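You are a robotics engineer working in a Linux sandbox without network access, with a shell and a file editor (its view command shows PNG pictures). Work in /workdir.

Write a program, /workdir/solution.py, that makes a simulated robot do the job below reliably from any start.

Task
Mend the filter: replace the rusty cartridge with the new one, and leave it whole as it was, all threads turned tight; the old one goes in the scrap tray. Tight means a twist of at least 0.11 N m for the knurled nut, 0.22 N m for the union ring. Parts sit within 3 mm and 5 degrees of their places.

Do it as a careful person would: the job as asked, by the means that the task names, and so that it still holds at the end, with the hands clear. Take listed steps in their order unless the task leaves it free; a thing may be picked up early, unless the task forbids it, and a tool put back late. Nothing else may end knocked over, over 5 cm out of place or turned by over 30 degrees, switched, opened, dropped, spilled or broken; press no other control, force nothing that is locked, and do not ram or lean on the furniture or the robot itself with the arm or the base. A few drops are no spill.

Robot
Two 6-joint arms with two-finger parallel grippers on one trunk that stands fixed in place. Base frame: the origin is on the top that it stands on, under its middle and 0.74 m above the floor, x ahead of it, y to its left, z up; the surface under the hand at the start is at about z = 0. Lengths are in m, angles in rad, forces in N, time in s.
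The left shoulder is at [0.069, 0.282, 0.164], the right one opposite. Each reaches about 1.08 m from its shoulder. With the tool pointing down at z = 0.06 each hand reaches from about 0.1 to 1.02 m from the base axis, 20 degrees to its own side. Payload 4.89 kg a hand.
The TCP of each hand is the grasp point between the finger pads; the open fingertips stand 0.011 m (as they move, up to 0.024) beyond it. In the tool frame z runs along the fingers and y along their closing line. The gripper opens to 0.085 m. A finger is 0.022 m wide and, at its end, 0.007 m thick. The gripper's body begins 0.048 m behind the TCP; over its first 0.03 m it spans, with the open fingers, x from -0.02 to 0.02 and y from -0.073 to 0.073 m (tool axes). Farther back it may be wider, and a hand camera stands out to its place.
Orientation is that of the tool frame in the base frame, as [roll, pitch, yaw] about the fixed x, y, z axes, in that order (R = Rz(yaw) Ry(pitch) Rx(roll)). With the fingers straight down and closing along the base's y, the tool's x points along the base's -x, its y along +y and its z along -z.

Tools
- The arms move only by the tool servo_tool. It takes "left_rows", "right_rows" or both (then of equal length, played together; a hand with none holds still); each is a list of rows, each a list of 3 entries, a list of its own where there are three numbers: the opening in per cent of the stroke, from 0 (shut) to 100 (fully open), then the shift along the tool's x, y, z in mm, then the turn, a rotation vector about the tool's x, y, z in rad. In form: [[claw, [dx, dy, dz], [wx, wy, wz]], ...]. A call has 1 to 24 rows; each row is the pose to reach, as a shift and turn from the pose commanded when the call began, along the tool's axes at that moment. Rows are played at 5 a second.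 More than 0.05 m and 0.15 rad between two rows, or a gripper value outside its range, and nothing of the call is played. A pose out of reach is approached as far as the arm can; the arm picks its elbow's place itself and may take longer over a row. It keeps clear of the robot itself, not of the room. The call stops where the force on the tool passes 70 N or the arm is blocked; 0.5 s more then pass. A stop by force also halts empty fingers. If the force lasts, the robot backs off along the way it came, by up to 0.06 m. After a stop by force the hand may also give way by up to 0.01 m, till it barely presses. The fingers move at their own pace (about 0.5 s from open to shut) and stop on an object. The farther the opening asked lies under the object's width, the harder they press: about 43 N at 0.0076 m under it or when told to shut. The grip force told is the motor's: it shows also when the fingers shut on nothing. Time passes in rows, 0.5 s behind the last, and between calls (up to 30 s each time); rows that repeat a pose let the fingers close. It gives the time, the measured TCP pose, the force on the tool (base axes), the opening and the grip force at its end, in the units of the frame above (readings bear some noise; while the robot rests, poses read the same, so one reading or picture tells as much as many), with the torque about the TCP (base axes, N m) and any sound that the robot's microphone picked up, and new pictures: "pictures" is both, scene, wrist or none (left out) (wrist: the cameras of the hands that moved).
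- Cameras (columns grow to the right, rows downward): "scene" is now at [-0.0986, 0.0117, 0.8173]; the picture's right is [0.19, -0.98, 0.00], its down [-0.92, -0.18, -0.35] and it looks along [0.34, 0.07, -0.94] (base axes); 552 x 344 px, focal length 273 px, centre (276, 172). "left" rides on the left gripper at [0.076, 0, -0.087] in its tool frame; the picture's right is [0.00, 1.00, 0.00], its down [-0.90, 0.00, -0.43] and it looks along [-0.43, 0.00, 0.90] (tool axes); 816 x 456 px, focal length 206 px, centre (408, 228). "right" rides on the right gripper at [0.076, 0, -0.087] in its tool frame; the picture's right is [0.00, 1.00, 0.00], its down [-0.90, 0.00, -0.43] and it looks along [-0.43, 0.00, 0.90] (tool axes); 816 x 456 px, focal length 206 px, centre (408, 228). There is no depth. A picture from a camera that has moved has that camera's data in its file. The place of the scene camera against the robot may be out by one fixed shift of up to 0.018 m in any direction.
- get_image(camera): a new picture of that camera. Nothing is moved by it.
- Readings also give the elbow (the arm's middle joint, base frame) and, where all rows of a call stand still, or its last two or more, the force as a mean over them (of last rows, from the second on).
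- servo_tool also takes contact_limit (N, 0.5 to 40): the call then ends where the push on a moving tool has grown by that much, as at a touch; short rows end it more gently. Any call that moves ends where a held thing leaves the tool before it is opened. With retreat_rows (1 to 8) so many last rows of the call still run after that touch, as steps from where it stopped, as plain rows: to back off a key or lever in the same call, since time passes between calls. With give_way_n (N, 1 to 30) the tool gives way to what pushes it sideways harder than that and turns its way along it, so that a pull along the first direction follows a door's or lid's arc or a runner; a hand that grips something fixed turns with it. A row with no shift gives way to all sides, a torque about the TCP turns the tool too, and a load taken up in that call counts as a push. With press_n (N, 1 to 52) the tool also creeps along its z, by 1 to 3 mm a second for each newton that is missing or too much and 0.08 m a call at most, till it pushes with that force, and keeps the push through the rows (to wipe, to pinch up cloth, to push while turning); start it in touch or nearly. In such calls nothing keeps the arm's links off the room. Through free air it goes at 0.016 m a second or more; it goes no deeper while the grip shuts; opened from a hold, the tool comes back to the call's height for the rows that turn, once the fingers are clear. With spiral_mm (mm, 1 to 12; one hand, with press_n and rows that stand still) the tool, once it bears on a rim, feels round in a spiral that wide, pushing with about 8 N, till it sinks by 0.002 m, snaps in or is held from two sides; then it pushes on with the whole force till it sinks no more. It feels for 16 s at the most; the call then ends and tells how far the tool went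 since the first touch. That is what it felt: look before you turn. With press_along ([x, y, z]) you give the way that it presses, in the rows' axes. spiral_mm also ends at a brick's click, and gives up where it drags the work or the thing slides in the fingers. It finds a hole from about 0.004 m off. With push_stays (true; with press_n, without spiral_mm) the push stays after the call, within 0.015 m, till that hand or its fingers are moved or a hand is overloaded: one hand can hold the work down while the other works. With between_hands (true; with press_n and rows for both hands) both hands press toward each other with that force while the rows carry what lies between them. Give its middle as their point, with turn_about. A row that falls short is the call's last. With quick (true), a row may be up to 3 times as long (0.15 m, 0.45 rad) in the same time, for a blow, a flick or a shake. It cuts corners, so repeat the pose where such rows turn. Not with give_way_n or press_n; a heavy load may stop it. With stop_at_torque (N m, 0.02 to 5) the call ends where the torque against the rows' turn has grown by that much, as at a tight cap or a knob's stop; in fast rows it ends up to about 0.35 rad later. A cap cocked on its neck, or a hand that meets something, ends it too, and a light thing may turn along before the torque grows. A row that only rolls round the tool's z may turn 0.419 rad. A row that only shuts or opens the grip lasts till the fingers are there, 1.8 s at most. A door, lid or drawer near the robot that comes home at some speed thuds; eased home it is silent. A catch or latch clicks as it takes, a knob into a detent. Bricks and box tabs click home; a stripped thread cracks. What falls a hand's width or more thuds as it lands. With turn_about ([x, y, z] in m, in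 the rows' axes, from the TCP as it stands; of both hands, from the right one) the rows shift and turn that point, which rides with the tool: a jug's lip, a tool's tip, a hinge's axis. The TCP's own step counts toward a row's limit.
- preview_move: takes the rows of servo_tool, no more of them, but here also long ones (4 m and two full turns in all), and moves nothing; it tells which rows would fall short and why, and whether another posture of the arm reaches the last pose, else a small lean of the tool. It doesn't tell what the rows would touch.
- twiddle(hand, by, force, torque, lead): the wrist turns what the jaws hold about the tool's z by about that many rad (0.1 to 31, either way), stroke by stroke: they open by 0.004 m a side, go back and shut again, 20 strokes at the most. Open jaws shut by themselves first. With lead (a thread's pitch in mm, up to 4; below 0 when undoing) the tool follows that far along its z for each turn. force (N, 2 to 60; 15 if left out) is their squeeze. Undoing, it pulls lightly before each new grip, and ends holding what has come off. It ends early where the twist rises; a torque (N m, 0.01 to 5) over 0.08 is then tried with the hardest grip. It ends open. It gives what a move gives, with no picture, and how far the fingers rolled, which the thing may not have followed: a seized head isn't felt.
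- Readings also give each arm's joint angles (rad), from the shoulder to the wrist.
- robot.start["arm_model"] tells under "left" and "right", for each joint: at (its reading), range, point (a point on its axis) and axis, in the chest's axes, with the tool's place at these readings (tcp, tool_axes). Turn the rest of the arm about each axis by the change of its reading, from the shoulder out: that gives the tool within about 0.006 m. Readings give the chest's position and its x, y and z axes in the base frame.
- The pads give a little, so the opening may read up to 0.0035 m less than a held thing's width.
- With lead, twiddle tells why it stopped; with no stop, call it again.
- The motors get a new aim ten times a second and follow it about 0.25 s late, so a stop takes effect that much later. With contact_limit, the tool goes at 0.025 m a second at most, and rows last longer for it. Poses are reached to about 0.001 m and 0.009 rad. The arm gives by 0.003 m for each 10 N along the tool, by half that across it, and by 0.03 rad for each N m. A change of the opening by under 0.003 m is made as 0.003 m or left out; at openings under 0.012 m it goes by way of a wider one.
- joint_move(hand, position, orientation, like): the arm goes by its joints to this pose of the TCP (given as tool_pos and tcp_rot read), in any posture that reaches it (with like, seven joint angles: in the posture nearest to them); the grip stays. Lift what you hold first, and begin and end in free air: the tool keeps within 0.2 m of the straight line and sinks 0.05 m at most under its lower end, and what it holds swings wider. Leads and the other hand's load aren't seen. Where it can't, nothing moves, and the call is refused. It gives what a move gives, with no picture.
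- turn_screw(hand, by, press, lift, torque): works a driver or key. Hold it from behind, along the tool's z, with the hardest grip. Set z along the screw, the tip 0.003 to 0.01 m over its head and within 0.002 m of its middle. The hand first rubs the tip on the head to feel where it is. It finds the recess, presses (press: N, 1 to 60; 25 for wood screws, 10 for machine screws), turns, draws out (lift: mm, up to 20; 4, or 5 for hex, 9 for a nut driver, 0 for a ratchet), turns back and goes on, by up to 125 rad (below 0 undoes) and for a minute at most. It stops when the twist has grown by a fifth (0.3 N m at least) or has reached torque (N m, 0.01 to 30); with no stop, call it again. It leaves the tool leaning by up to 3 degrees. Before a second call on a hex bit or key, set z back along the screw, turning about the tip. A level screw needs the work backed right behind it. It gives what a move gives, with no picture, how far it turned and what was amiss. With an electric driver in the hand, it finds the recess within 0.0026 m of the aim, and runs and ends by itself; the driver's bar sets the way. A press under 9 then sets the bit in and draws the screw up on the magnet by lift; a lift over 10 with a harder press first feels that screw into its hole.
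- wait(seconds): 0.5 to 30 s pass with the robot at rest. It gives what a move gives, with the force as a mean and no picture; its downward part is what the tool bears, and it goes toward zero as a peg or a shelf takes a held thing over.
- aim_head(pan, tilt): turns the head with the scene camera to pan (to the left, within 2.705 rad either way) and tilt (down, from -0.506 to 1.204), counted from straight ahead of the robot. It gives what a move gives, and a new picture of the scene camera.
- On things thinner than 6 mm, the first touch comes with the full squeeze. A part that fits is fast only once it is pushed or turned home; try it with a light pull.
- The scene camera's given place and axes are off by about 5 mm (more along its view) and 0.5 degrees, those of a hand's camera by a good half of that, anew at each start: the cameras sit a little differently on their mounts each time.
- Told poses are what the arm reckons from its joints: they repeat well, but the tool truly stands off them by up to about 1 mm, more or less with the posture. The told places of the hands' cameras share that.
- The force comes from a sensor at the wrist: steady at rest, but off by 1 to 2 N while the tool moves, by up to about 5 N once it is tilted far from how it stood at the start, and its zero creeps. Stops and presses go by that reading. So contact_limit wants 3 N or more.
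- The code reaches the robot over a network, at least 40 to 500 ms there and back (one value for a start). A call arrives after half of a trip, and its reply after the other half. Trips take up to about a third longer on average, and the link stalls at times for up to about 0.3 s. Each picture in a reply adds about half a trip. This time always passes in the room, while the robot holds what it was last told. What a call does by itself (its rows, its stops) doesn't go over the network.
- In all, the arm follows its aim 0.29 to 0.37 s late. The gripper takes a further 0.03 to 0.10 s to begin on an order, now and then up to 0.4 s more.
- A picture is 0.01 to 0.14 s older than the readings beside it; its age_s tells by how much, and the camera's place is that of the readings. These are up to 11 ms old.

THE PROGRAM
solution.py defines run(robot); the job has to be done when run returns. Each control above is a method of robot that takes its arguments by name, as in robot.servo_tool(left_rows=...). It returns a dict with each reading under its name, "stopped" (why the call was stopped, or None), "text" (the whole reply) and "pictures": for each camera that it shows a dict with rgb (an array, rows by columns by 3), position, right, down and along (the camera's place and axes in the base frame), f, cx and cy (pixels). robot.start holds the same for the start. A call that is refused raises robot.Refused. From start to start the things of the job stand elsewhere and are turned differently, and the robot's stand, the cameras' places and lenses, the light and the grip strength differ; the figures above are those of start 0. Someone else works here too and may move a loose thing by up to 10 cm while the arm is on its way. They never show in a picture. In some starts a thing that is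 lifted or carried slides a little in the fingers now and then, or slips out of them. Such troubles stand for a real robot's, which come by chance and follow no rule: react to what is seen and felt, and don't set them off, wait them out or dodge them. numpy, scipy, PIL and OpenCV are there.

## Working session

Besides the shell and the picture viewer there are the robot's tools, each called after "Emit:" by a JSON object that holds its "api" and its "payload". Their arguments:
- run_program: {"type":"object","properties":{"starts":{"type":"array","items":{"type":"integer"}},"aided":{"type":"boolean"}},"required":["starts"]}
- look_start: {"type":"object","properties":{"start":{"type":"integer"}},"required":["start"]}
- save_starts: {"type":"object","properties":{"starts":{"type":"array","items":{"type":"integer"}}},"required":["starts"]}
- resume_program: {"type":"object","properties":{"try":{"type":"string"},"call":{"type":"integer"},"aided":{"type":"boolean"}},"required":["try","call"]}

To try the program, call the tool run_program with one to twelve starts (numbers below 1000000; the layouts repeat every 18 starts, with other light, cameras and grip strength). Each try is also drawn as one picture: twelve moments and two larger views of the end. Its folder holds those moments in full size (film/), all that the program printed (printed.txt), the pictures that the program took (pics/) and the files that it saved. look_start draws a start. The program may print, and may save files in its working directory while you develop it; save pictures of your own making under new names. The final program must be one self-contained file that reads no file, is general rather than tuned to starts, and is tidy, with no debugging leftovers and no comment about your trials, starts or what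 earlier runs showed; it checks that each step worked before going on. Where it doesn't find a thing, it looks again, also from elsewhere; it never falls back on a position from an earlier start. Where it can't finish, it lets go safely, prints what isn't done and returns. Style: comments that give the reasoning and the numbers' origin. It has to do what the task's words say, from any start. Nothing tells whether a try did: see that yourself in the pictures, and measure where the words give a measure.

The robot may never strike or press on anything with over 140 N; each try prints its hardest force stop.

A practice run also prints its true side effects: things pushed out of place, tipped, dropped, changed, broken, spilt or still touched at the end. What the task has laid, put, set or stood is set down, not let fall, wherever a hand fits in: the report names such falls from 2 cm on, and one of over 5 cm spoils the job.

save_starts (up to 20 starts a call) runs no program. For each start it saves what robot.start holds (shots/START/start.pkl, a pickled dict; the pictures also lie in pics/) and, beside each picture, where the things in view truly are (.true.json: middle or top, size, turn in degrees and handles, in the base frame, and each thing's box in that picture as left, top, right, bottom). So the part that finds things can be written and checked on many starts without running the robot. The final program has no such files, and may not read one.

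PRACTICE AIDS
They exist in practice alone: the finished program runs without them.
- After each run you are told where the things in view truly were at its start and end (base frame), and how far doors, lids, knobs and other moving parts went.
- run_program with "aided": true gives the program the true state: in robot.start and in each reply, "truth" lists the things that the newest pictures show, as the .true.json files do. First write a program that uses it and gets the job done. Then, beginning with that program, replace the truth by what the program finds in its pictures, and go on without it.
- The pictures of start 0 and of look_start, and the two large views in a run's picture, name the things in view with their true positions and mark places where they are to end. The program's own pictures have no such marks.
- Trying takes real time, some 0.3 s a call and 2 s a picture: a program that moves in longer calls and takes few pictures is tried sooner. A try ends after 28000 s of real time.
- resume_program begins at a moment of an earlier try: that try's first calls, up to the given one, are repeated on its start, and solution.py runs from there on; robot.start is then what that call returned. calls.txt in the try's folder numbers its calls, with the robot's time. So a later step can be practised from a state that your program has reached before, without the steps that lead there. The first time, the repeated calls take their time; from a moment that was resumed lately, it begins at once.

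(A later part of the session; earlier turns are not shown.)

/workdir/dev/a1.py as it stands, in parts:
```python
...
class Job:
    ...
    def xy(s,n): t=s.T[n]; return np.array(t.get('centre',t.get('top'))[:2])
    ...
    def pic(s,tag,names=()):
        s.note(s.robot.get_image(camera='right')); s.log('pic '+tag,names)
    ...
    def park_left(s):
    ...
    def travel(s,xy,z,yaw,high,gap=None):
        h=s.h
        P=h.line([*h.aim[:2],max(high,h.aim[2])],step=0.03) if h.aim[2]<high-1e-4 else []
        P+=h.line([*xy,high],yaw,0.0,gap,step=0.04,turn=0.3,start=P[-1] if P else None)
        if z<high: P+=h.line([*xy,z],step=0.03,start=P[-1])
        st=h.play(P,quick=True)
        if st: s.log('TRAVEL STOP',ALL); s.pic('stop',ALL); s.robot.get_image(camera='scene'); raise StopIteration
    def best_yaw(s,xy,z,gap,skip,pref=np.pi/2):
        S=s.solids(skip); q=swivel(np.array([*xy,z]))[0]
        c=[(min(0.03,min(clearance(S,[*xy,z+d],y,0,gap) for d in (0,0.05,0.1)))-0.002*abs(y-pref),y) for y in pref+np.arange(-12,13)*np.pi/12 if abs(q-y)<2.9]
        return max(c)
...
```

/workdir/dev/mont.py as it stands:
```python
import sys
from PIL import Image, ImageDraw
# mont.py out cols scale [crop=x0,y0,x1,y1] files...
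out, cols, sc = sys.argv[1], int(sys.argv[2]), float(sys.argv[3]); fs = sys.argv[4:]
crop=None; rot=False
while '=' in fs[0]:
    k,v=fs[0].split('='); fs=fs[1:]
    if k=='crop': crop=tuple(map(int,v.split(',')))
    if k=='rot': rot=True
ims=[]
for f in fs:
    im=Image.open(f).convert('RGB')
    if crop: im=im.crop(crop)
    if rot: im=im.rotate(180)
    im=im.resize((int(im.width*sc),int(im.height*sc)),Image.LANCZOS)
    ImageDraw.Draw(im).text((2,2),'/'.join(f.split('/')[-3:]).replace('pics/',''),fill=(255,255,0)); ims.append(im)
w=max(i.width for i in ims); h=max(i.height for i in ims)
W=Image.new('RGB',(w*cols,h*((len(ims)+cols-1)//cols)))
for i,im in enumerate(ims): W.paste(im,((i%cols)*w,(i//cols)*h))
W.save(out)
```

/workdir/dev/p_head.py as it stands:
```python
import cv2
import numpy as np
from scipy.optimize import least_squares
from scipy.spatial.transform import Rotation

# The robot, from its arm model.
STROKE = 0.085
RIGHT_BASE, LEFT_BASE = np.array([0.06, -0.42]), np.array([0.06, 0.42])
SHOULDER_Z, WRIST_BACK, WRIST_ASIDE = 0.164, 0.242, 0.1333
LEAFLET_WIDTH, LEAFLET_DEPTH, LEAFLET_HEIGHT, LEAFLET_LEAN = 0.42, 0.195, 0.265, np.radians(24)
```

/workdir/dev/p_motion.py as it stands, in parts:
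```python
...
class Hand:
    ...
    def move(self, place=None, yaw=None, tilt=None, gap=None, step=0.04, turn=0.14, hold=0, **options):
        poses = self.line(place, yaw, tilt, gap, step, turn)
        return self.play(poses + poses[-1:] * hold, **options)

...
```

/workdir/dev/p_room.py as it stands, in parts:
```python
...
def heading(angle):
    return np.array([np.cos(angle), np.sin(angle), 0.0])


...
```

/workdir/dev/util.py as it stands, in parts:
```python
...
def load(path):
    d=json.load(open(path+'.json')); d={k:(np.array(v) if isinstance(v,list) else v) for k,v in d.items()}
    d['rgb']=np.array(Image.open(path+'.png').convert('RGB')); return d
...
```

View /workdir/start0/pics/000_scene.png

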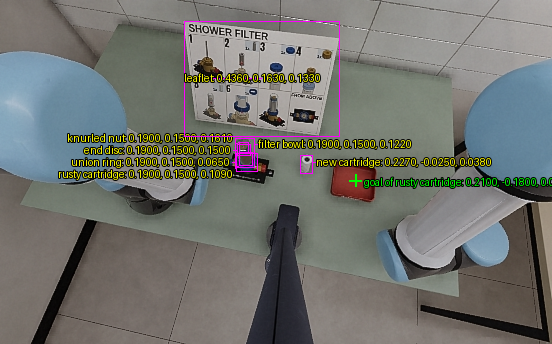

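```bash
cd /workdir && ls runs/009_start0/pics/*right.png | xargs -n1 basename | tr '\n' ' '; python dev/mont.py /tmp/m.png 2 1 runs/009_start0/pics/005_right.png runs/009_start0/pics/007_right.png runs/009_start16/pics/005_right.png runs/009_start16/pics/007_right.png; python dev/mont.py /tmp/m2.png 3 1 $(for i in 0 1 2 3 4 5 6 7 8 9 10 11 12 13 14 15 16 17; do echo shots/$i/pics/000_scene.png; done)
```

```text
000_right.png 005_right.png 007_right.png 009_right.png 012_right.png 014_right.png 017_right.png 019_right.png 024_right.png 027_right.png 065_right.png 069_right.png 071_right.png 075_right.png 077_right.png 081_right.png 083_right.png 085_right.png 088_right.png 090_right.png 092_right.png 096_right.png 119_right.png 122_right.png 125_right.png 130_right.png 133_right.png 135_right.png 137_right.png 140_right.png 145_right.png 147_right.png 149_right.png 151_right.png 153_right.png 157_right.png 159_right.png 166_right.png 168_right.png 176_right.png 179_right.png 181_right.png 184_right.png 188_right.png 190_right.png 193_right.png 195_right.png 197_right.png 200_right.png 202_right.png 204_right.png 211_right.png 213_right.png 216_right.png 218_right.png 220_right.png 222_right.png 224_right.png 226_right.png 230_right.png 232_right.png 235_right.png 237_right.png 239_right.png 241_right.png 243_right.png 245_right.png 247_right.png 255_right.png 257_right.png 263_right.png 266_right.png 268_right.png 273_right.png 275_right.png 278_right.png 281_right.png 285_right.png 288_right.png 291_right.png 295_right.png 298_right.png 301_right.png 304_right.png 308_right.png 311_right.png 314_right.png 318_right.png 321_right.png 324_right.png 327_right.png 330_right.png 332_right.png 334_right.png 338_right.png 341_right.png 
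```

View /tmp/m.png

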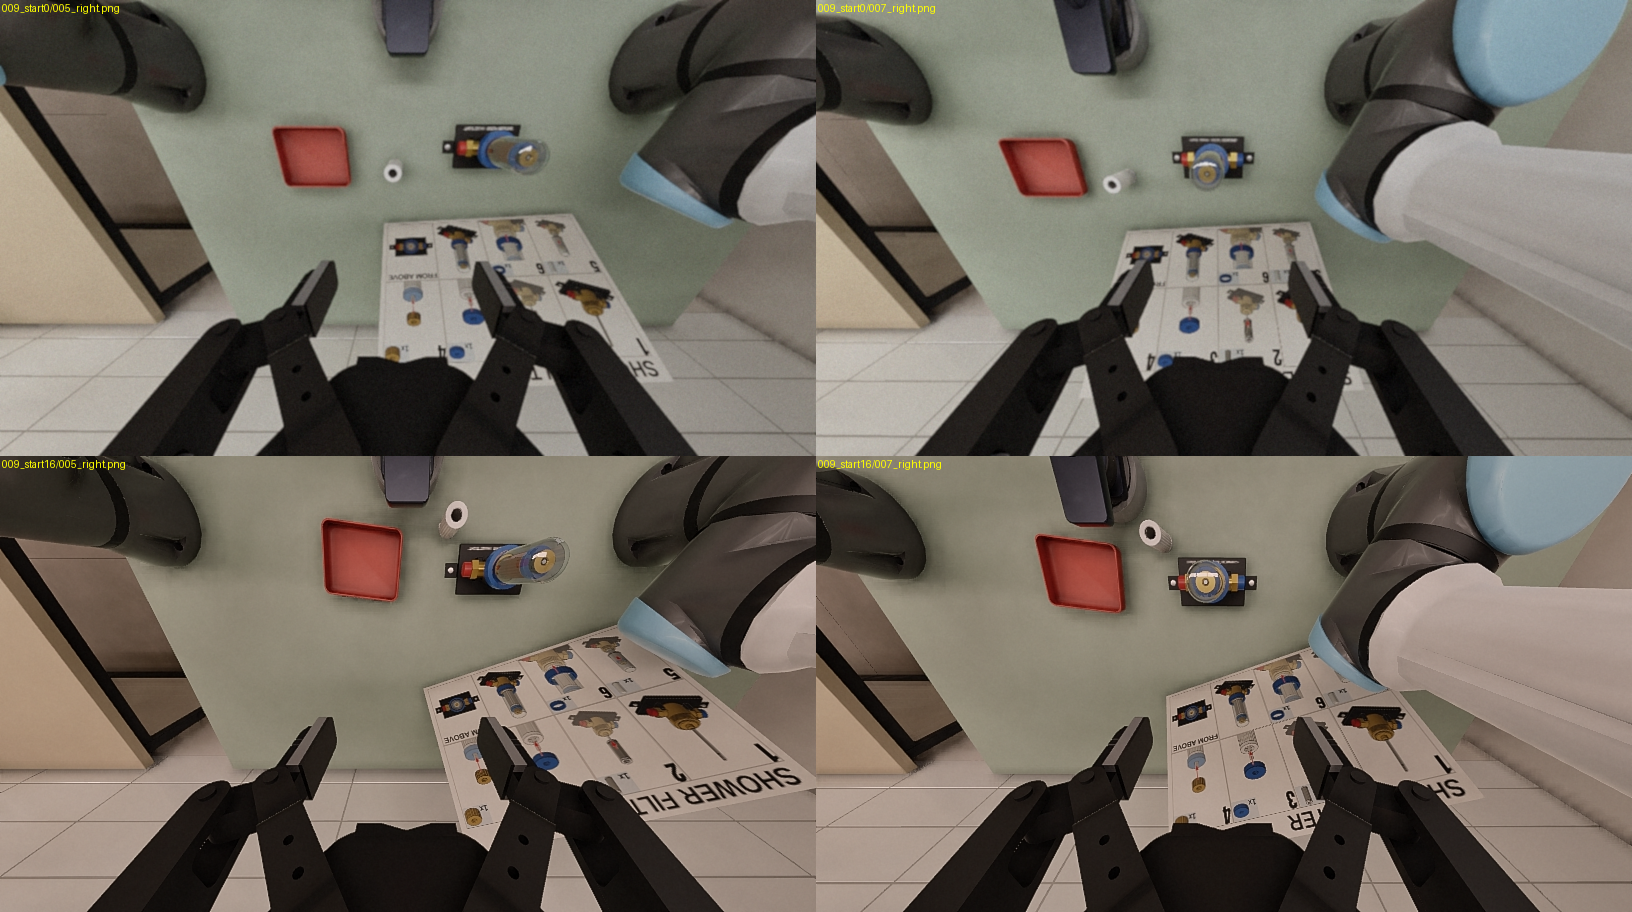

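View /tmp/m2.png

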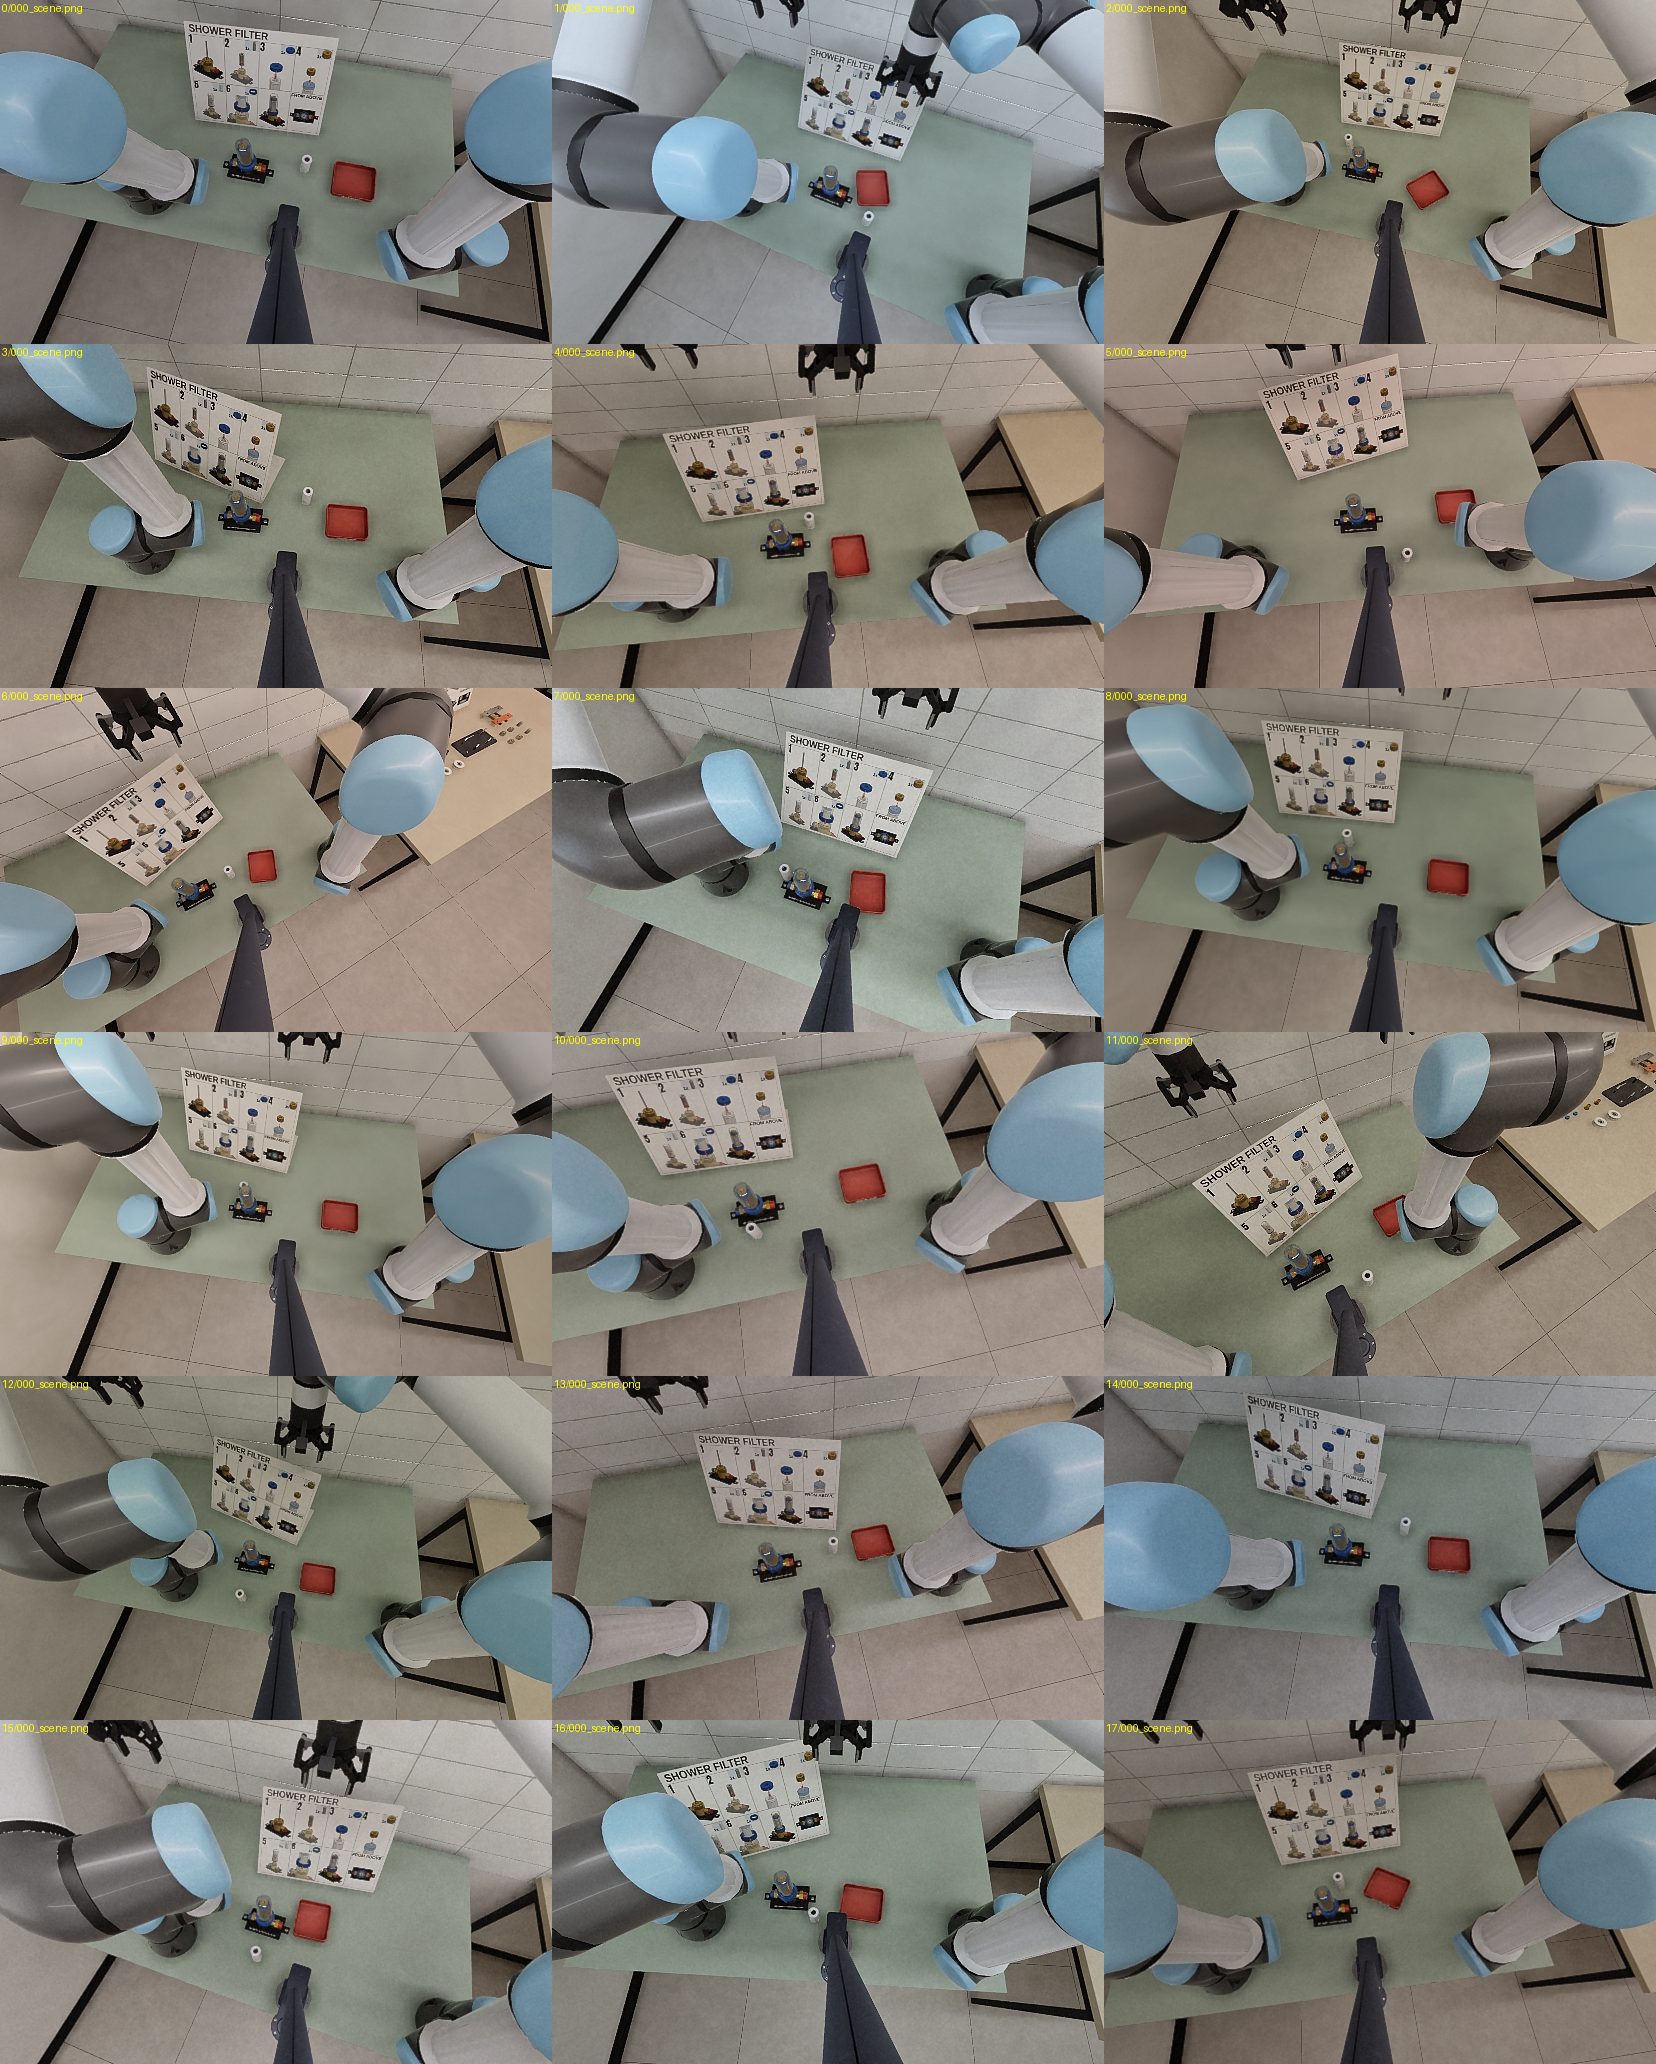

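```bash
cd /workdir && R=runs/009_start0/pics; python dev/mont.py /tmp/m.png 4 1 crop=208,0,608,400 $(for i in 009 012 014 017 019 024 027 065 069 071 075 077 081 083 085 088; do echo $R/${i}_right.png; done); python dev/mont.py /tmp/m2.png 4 1 crop=208,0,608,400 $(for i in 090 092 096 119 122 125 130 133 135 137 140 145 147 149 151 153; do echo $R/${i}_right.png; done)
```

```text
(no output)
```

View /tmp/m.png

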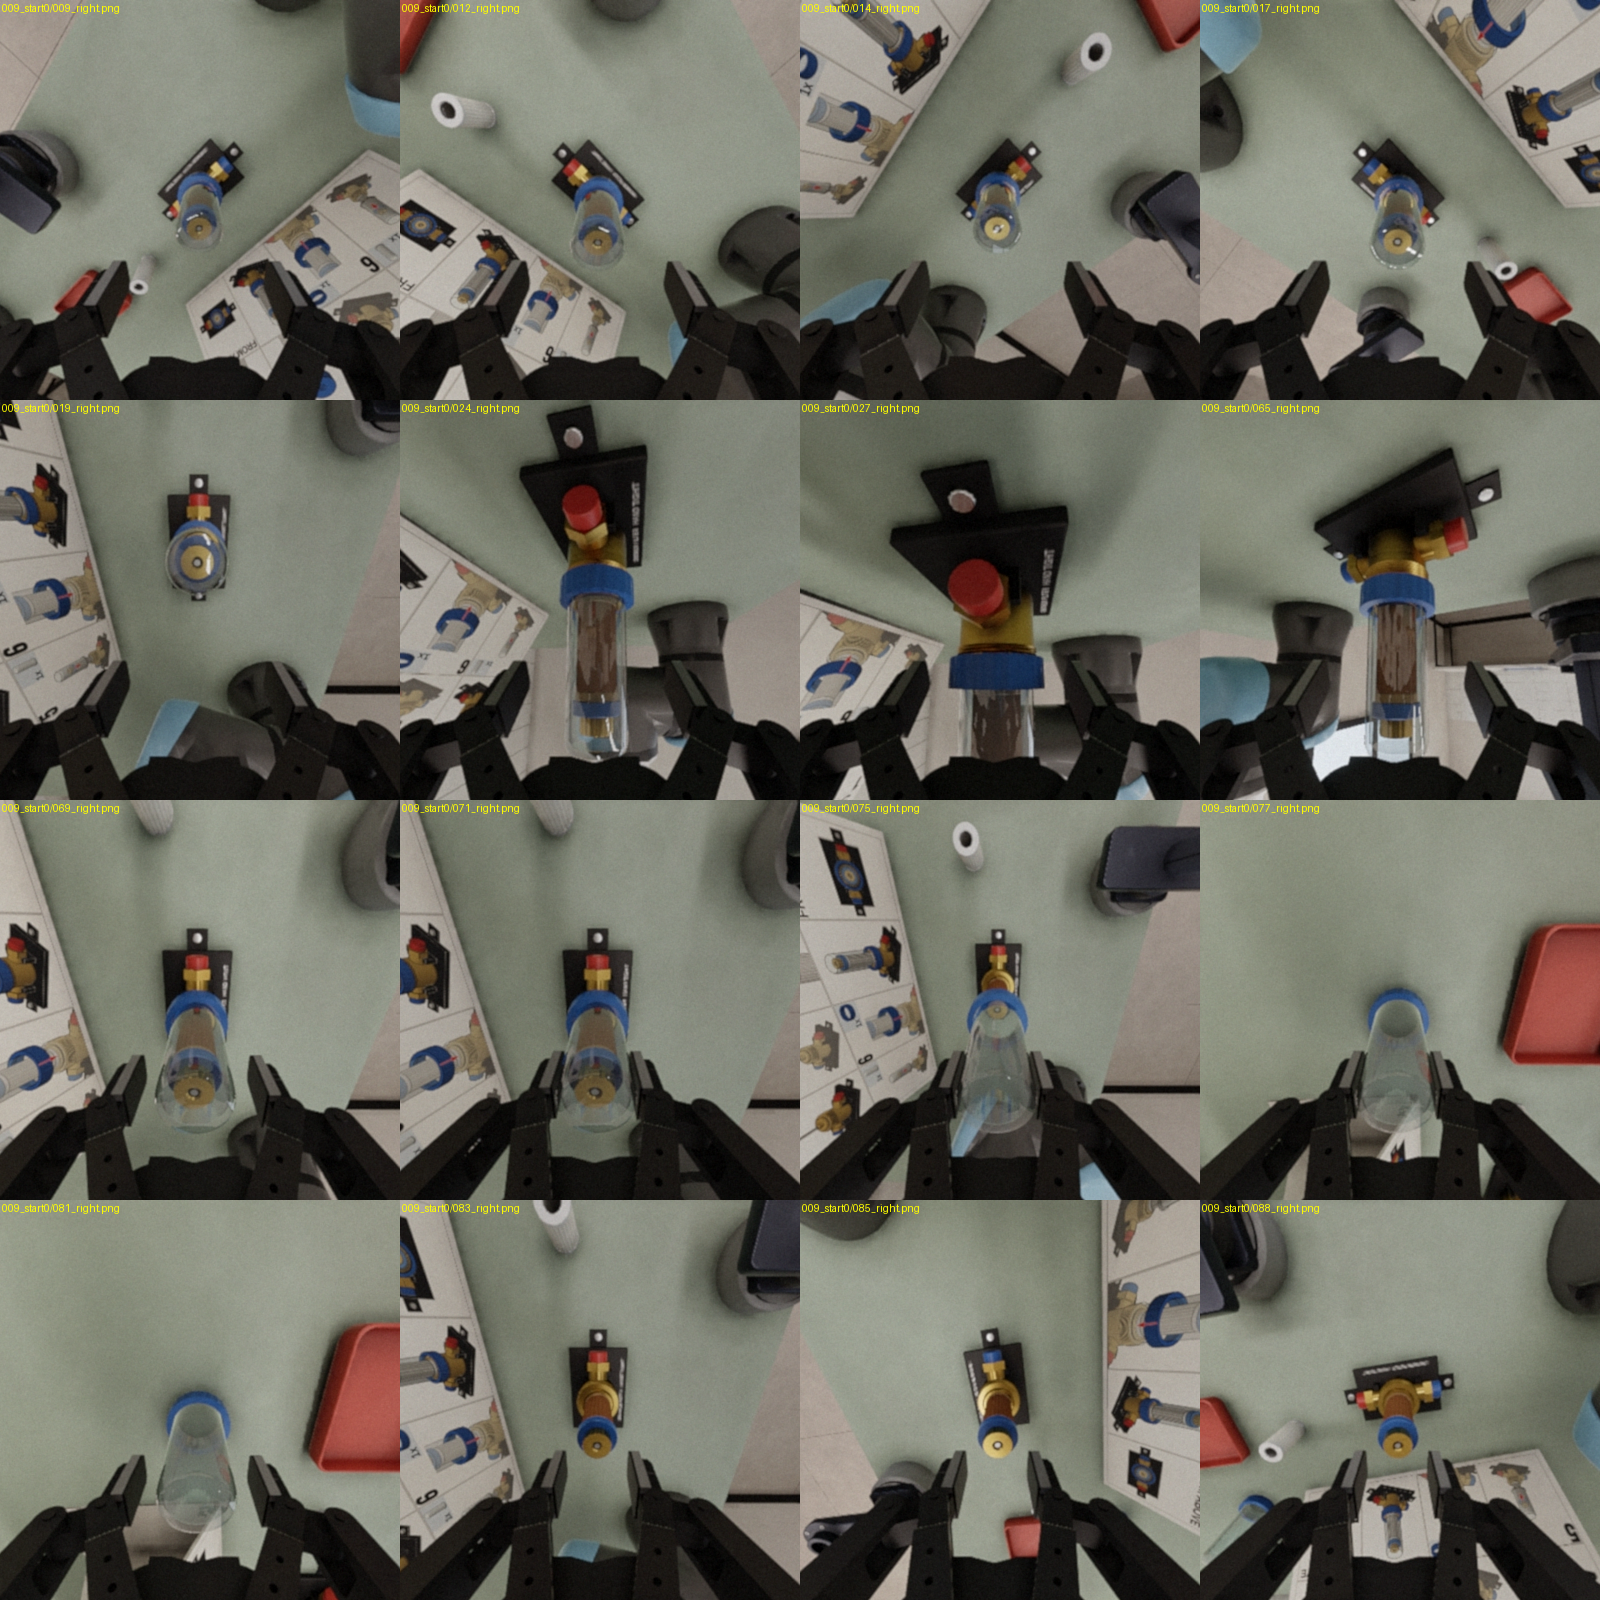

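View /tmp/m2.png

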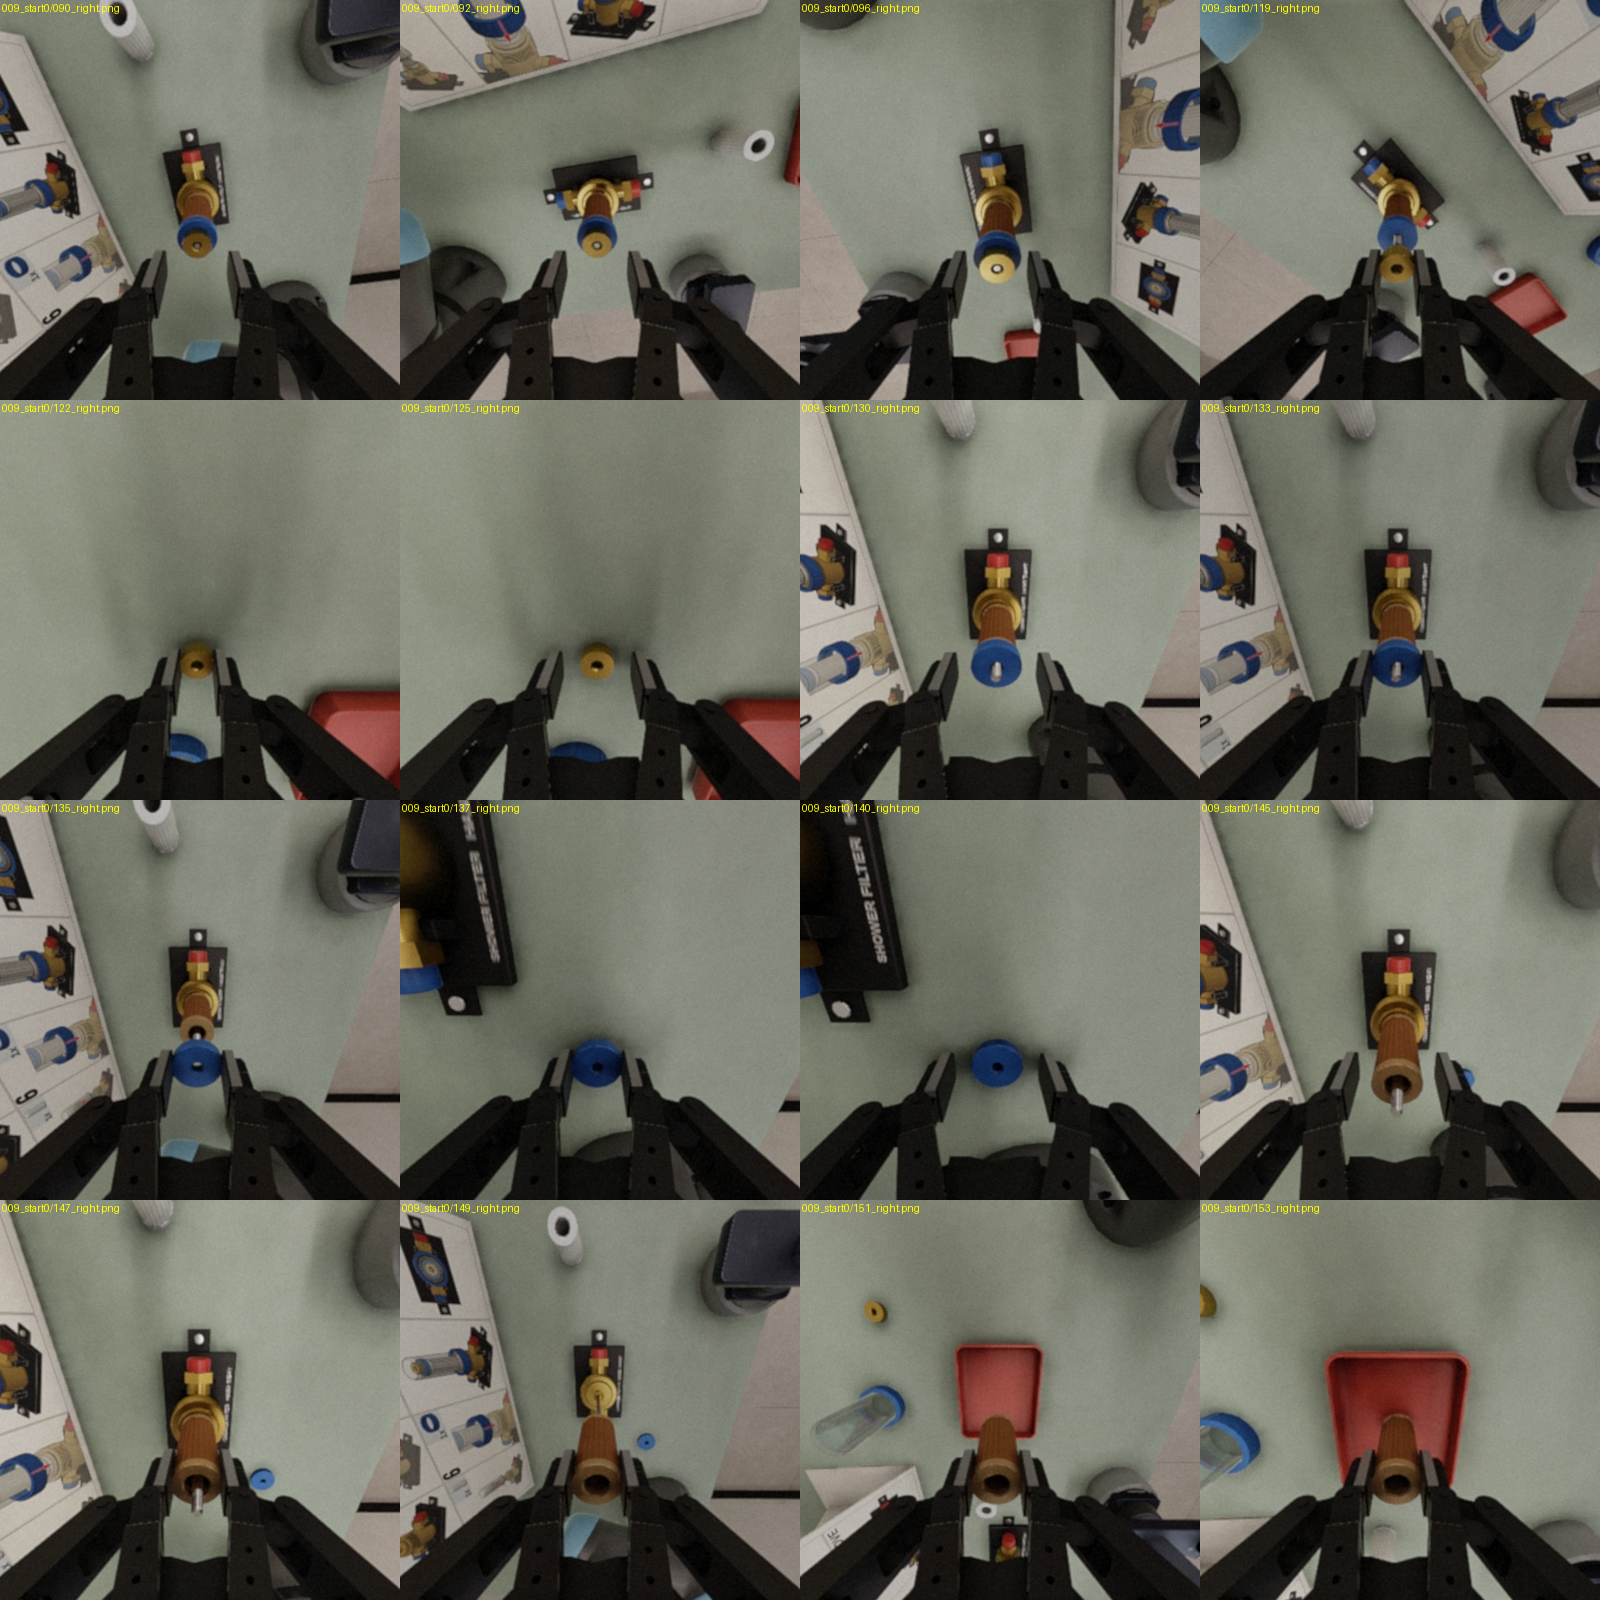

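```bash
cd /workdir && cat > dev/c1.py <<'EOF'

def run(robot):
    s=Job(robot); h=s.h; l=s.l
    print('start',h.pos,l.pos,h.joints,l.joints, h.yaw, l.yaw)
    l.move([*l.aim[:2],max(l.aim[2],0.55)])
    l.move(np.array([*LEFT_BASE,0.66])+0.36*heading(0)+WRIST_ASIDE*heading(-np.pi/2),yaw=0.0)
    s.travel((0.24,-0.08),0.34,0.0,max(0.34,min(h.aim[2],0.42))); s.pic('overview')
    s.travel((0.24,0.14),0.34,0.0,0.34); s.pic('overview')
    s.c=c=s.xy('union ring'); s.park_left()
    s.travel((0.16,0.10),0.34,np.pi,0.34); s.pic('overview')
    for y in (1.25,0.75,0.25,-0.25):
        s.travel(c+[0.002,-0.001],0.215,y*np.pi,0.215); s.pic('cal')
    h.move([*(c+[0.002,-0.001]),0.215],yaw=np.pi/2,turn=0.41); h.move([*(c+[0.002,-0.001]),0.16],step=0.02); s.pic('bowl')
    h.move([*c,0.22])
    try:
        n=s.xy('new cartridge'); s.fr=0.024; s.loose={}
        sc,y=s.best_yaw(n,0.074,0.055,()); print('yaw',sc,y)
        s.travel(n,0.14,y,0.22,0.055) if sc>0.004 else None
        s.pic('above')
        if sc>0.004:
            n=s.xy('new cartridge') if np.linalg.norm(s.xy('new cartridge')-n)<0.003 else None
            if n is not None:
                print(h.move([*n,0.074],step=0.02,contact_limit=5)); s.pic('at',('new cartridge',)); h.move([*n,0.14])
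    except StopIteration: pass
    import json; json.dump(s.T,open('truth.json','w'))
EOF
cat dev/p_head.py dev/p_motion.py dev/p_room.py dev/a1.py dev/c1.py > solution.py; python - <<'EOF'
import json
for i in range(18):
    t=json.load(open(f'/workdir/shots/{i}/pics/000_scene.true.json'))
    t=t if isinstance(t,list) else t['things']
    d={x['name']:x for x in t}
    f=lambda n:(d[n].get('centre',d[n].get('top'))[:2],d[n].get('yaw')) if n in d else None
    print(i,f('union ring'),f('new cartridge'),f('scrap tray'),f('leaflet'))
EOF
```

```text
0 ([0.19, 0.15], -90.0) ([0.227, -0.025], -11.0) ([0.21, -0.18], -90.0) ([0.436, 0.163], -87.0)
1 ([0.19, 0.15], -90.0) ([0.139, -0.001], -95.0) ([0.259, 0.018], 23.0) ([0.497, 0.169], -88.0)
2 ([0.19, 0.15], -90.0) ([0.285, 0.224], -146.0) ([0.166, -0.11], -48.0) ([0.494, 0.088], -87.0)
3 ([0.19, 0.15], -90.0) ([0.277, -0.047], -71.0) ([0.21, -0.18], -90.0) ([0.409, 0.264], -109.0)
4 ([0.19, 0.1], -90.0) ([0.257, 0.015], -138.0) ([0.137, -0.104], 2.0) ([0.412, 0.178], -85.0)
5 ([0.19, 0.05], -90.0) ([0.054, -0.092], 110.0) ([0.21, -0.28], -90.0) ([0.505, 0.078], -75.0)
6 ([0.19, 0.15], -90.0) ([0.196, -0.003], -21.0) ([0.165, -0.129], 158.0) ([0.479, 0.144], -71.0)
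7 ([0.09, 0.15], -90.0) ([0.121, 0.226], -33.0) ([0.153, -0.035], -167.0) ([0.397, 0.116], -90.0)
8 ([0.19, 0.15], -90.0) ([0.292, 0.163], 134.0) ([0.21, -0.18], -90.0) ([0.48, 0.231], -88.0)
9 ([0.19, 0.15], -90.0) ([0.256, 0.18], 127.0) ([0.21, -0.18], -90.0) ([0.488, 0.229], -98.0)
10 ([0.19, 0.15], -90.0) ([0.118, 0.159], -134.0) ([0.21, -0.18], -90.0) ([0.453, 0.218], -93.0)
11 ([0.19, 0.05], -90.0) ([0.067, -0.095], -63.0) ([0.21, -0.28], -90.0) ([0.441, -0.028], -74.0)
12 ([0.19, 0.15], -90.0) ([0.048, 0.163], -155.0) ([0.169, -0.105], 91.0) ([0.447, 0.17], -106.0)
13 ([0.19, 0.1], -90.0) ([0.216, -0.094], 38.0) ([0.21, -0.23], -90.0) ([0.434, 0.057], -106.0)
14 ([0.19, 0.15], -90.0) ([0.283, -0.035], -104.0) ([0.21, -0.18], -90.0) ([0.457, 0.263], -102.0)
15 ([0.19, 0.15], -90.0) ([0.078, 0.138], -15.0) ([0.246, 0.006], 5.0) ([0.489, 0.049], -83.0)
16 ([0.14, 0.15], -90.0) ([0.077, 0.067], 69.0) ([0.13, -0.077], 83.0) ([0.394, 0.267], -69.0)
17 ([0.19, 0.1], -90.0) ([0.282, 0.066], -97.0) ([0.25, -0.086], -122.0) ([0.494, 0.059], -86.0)
```

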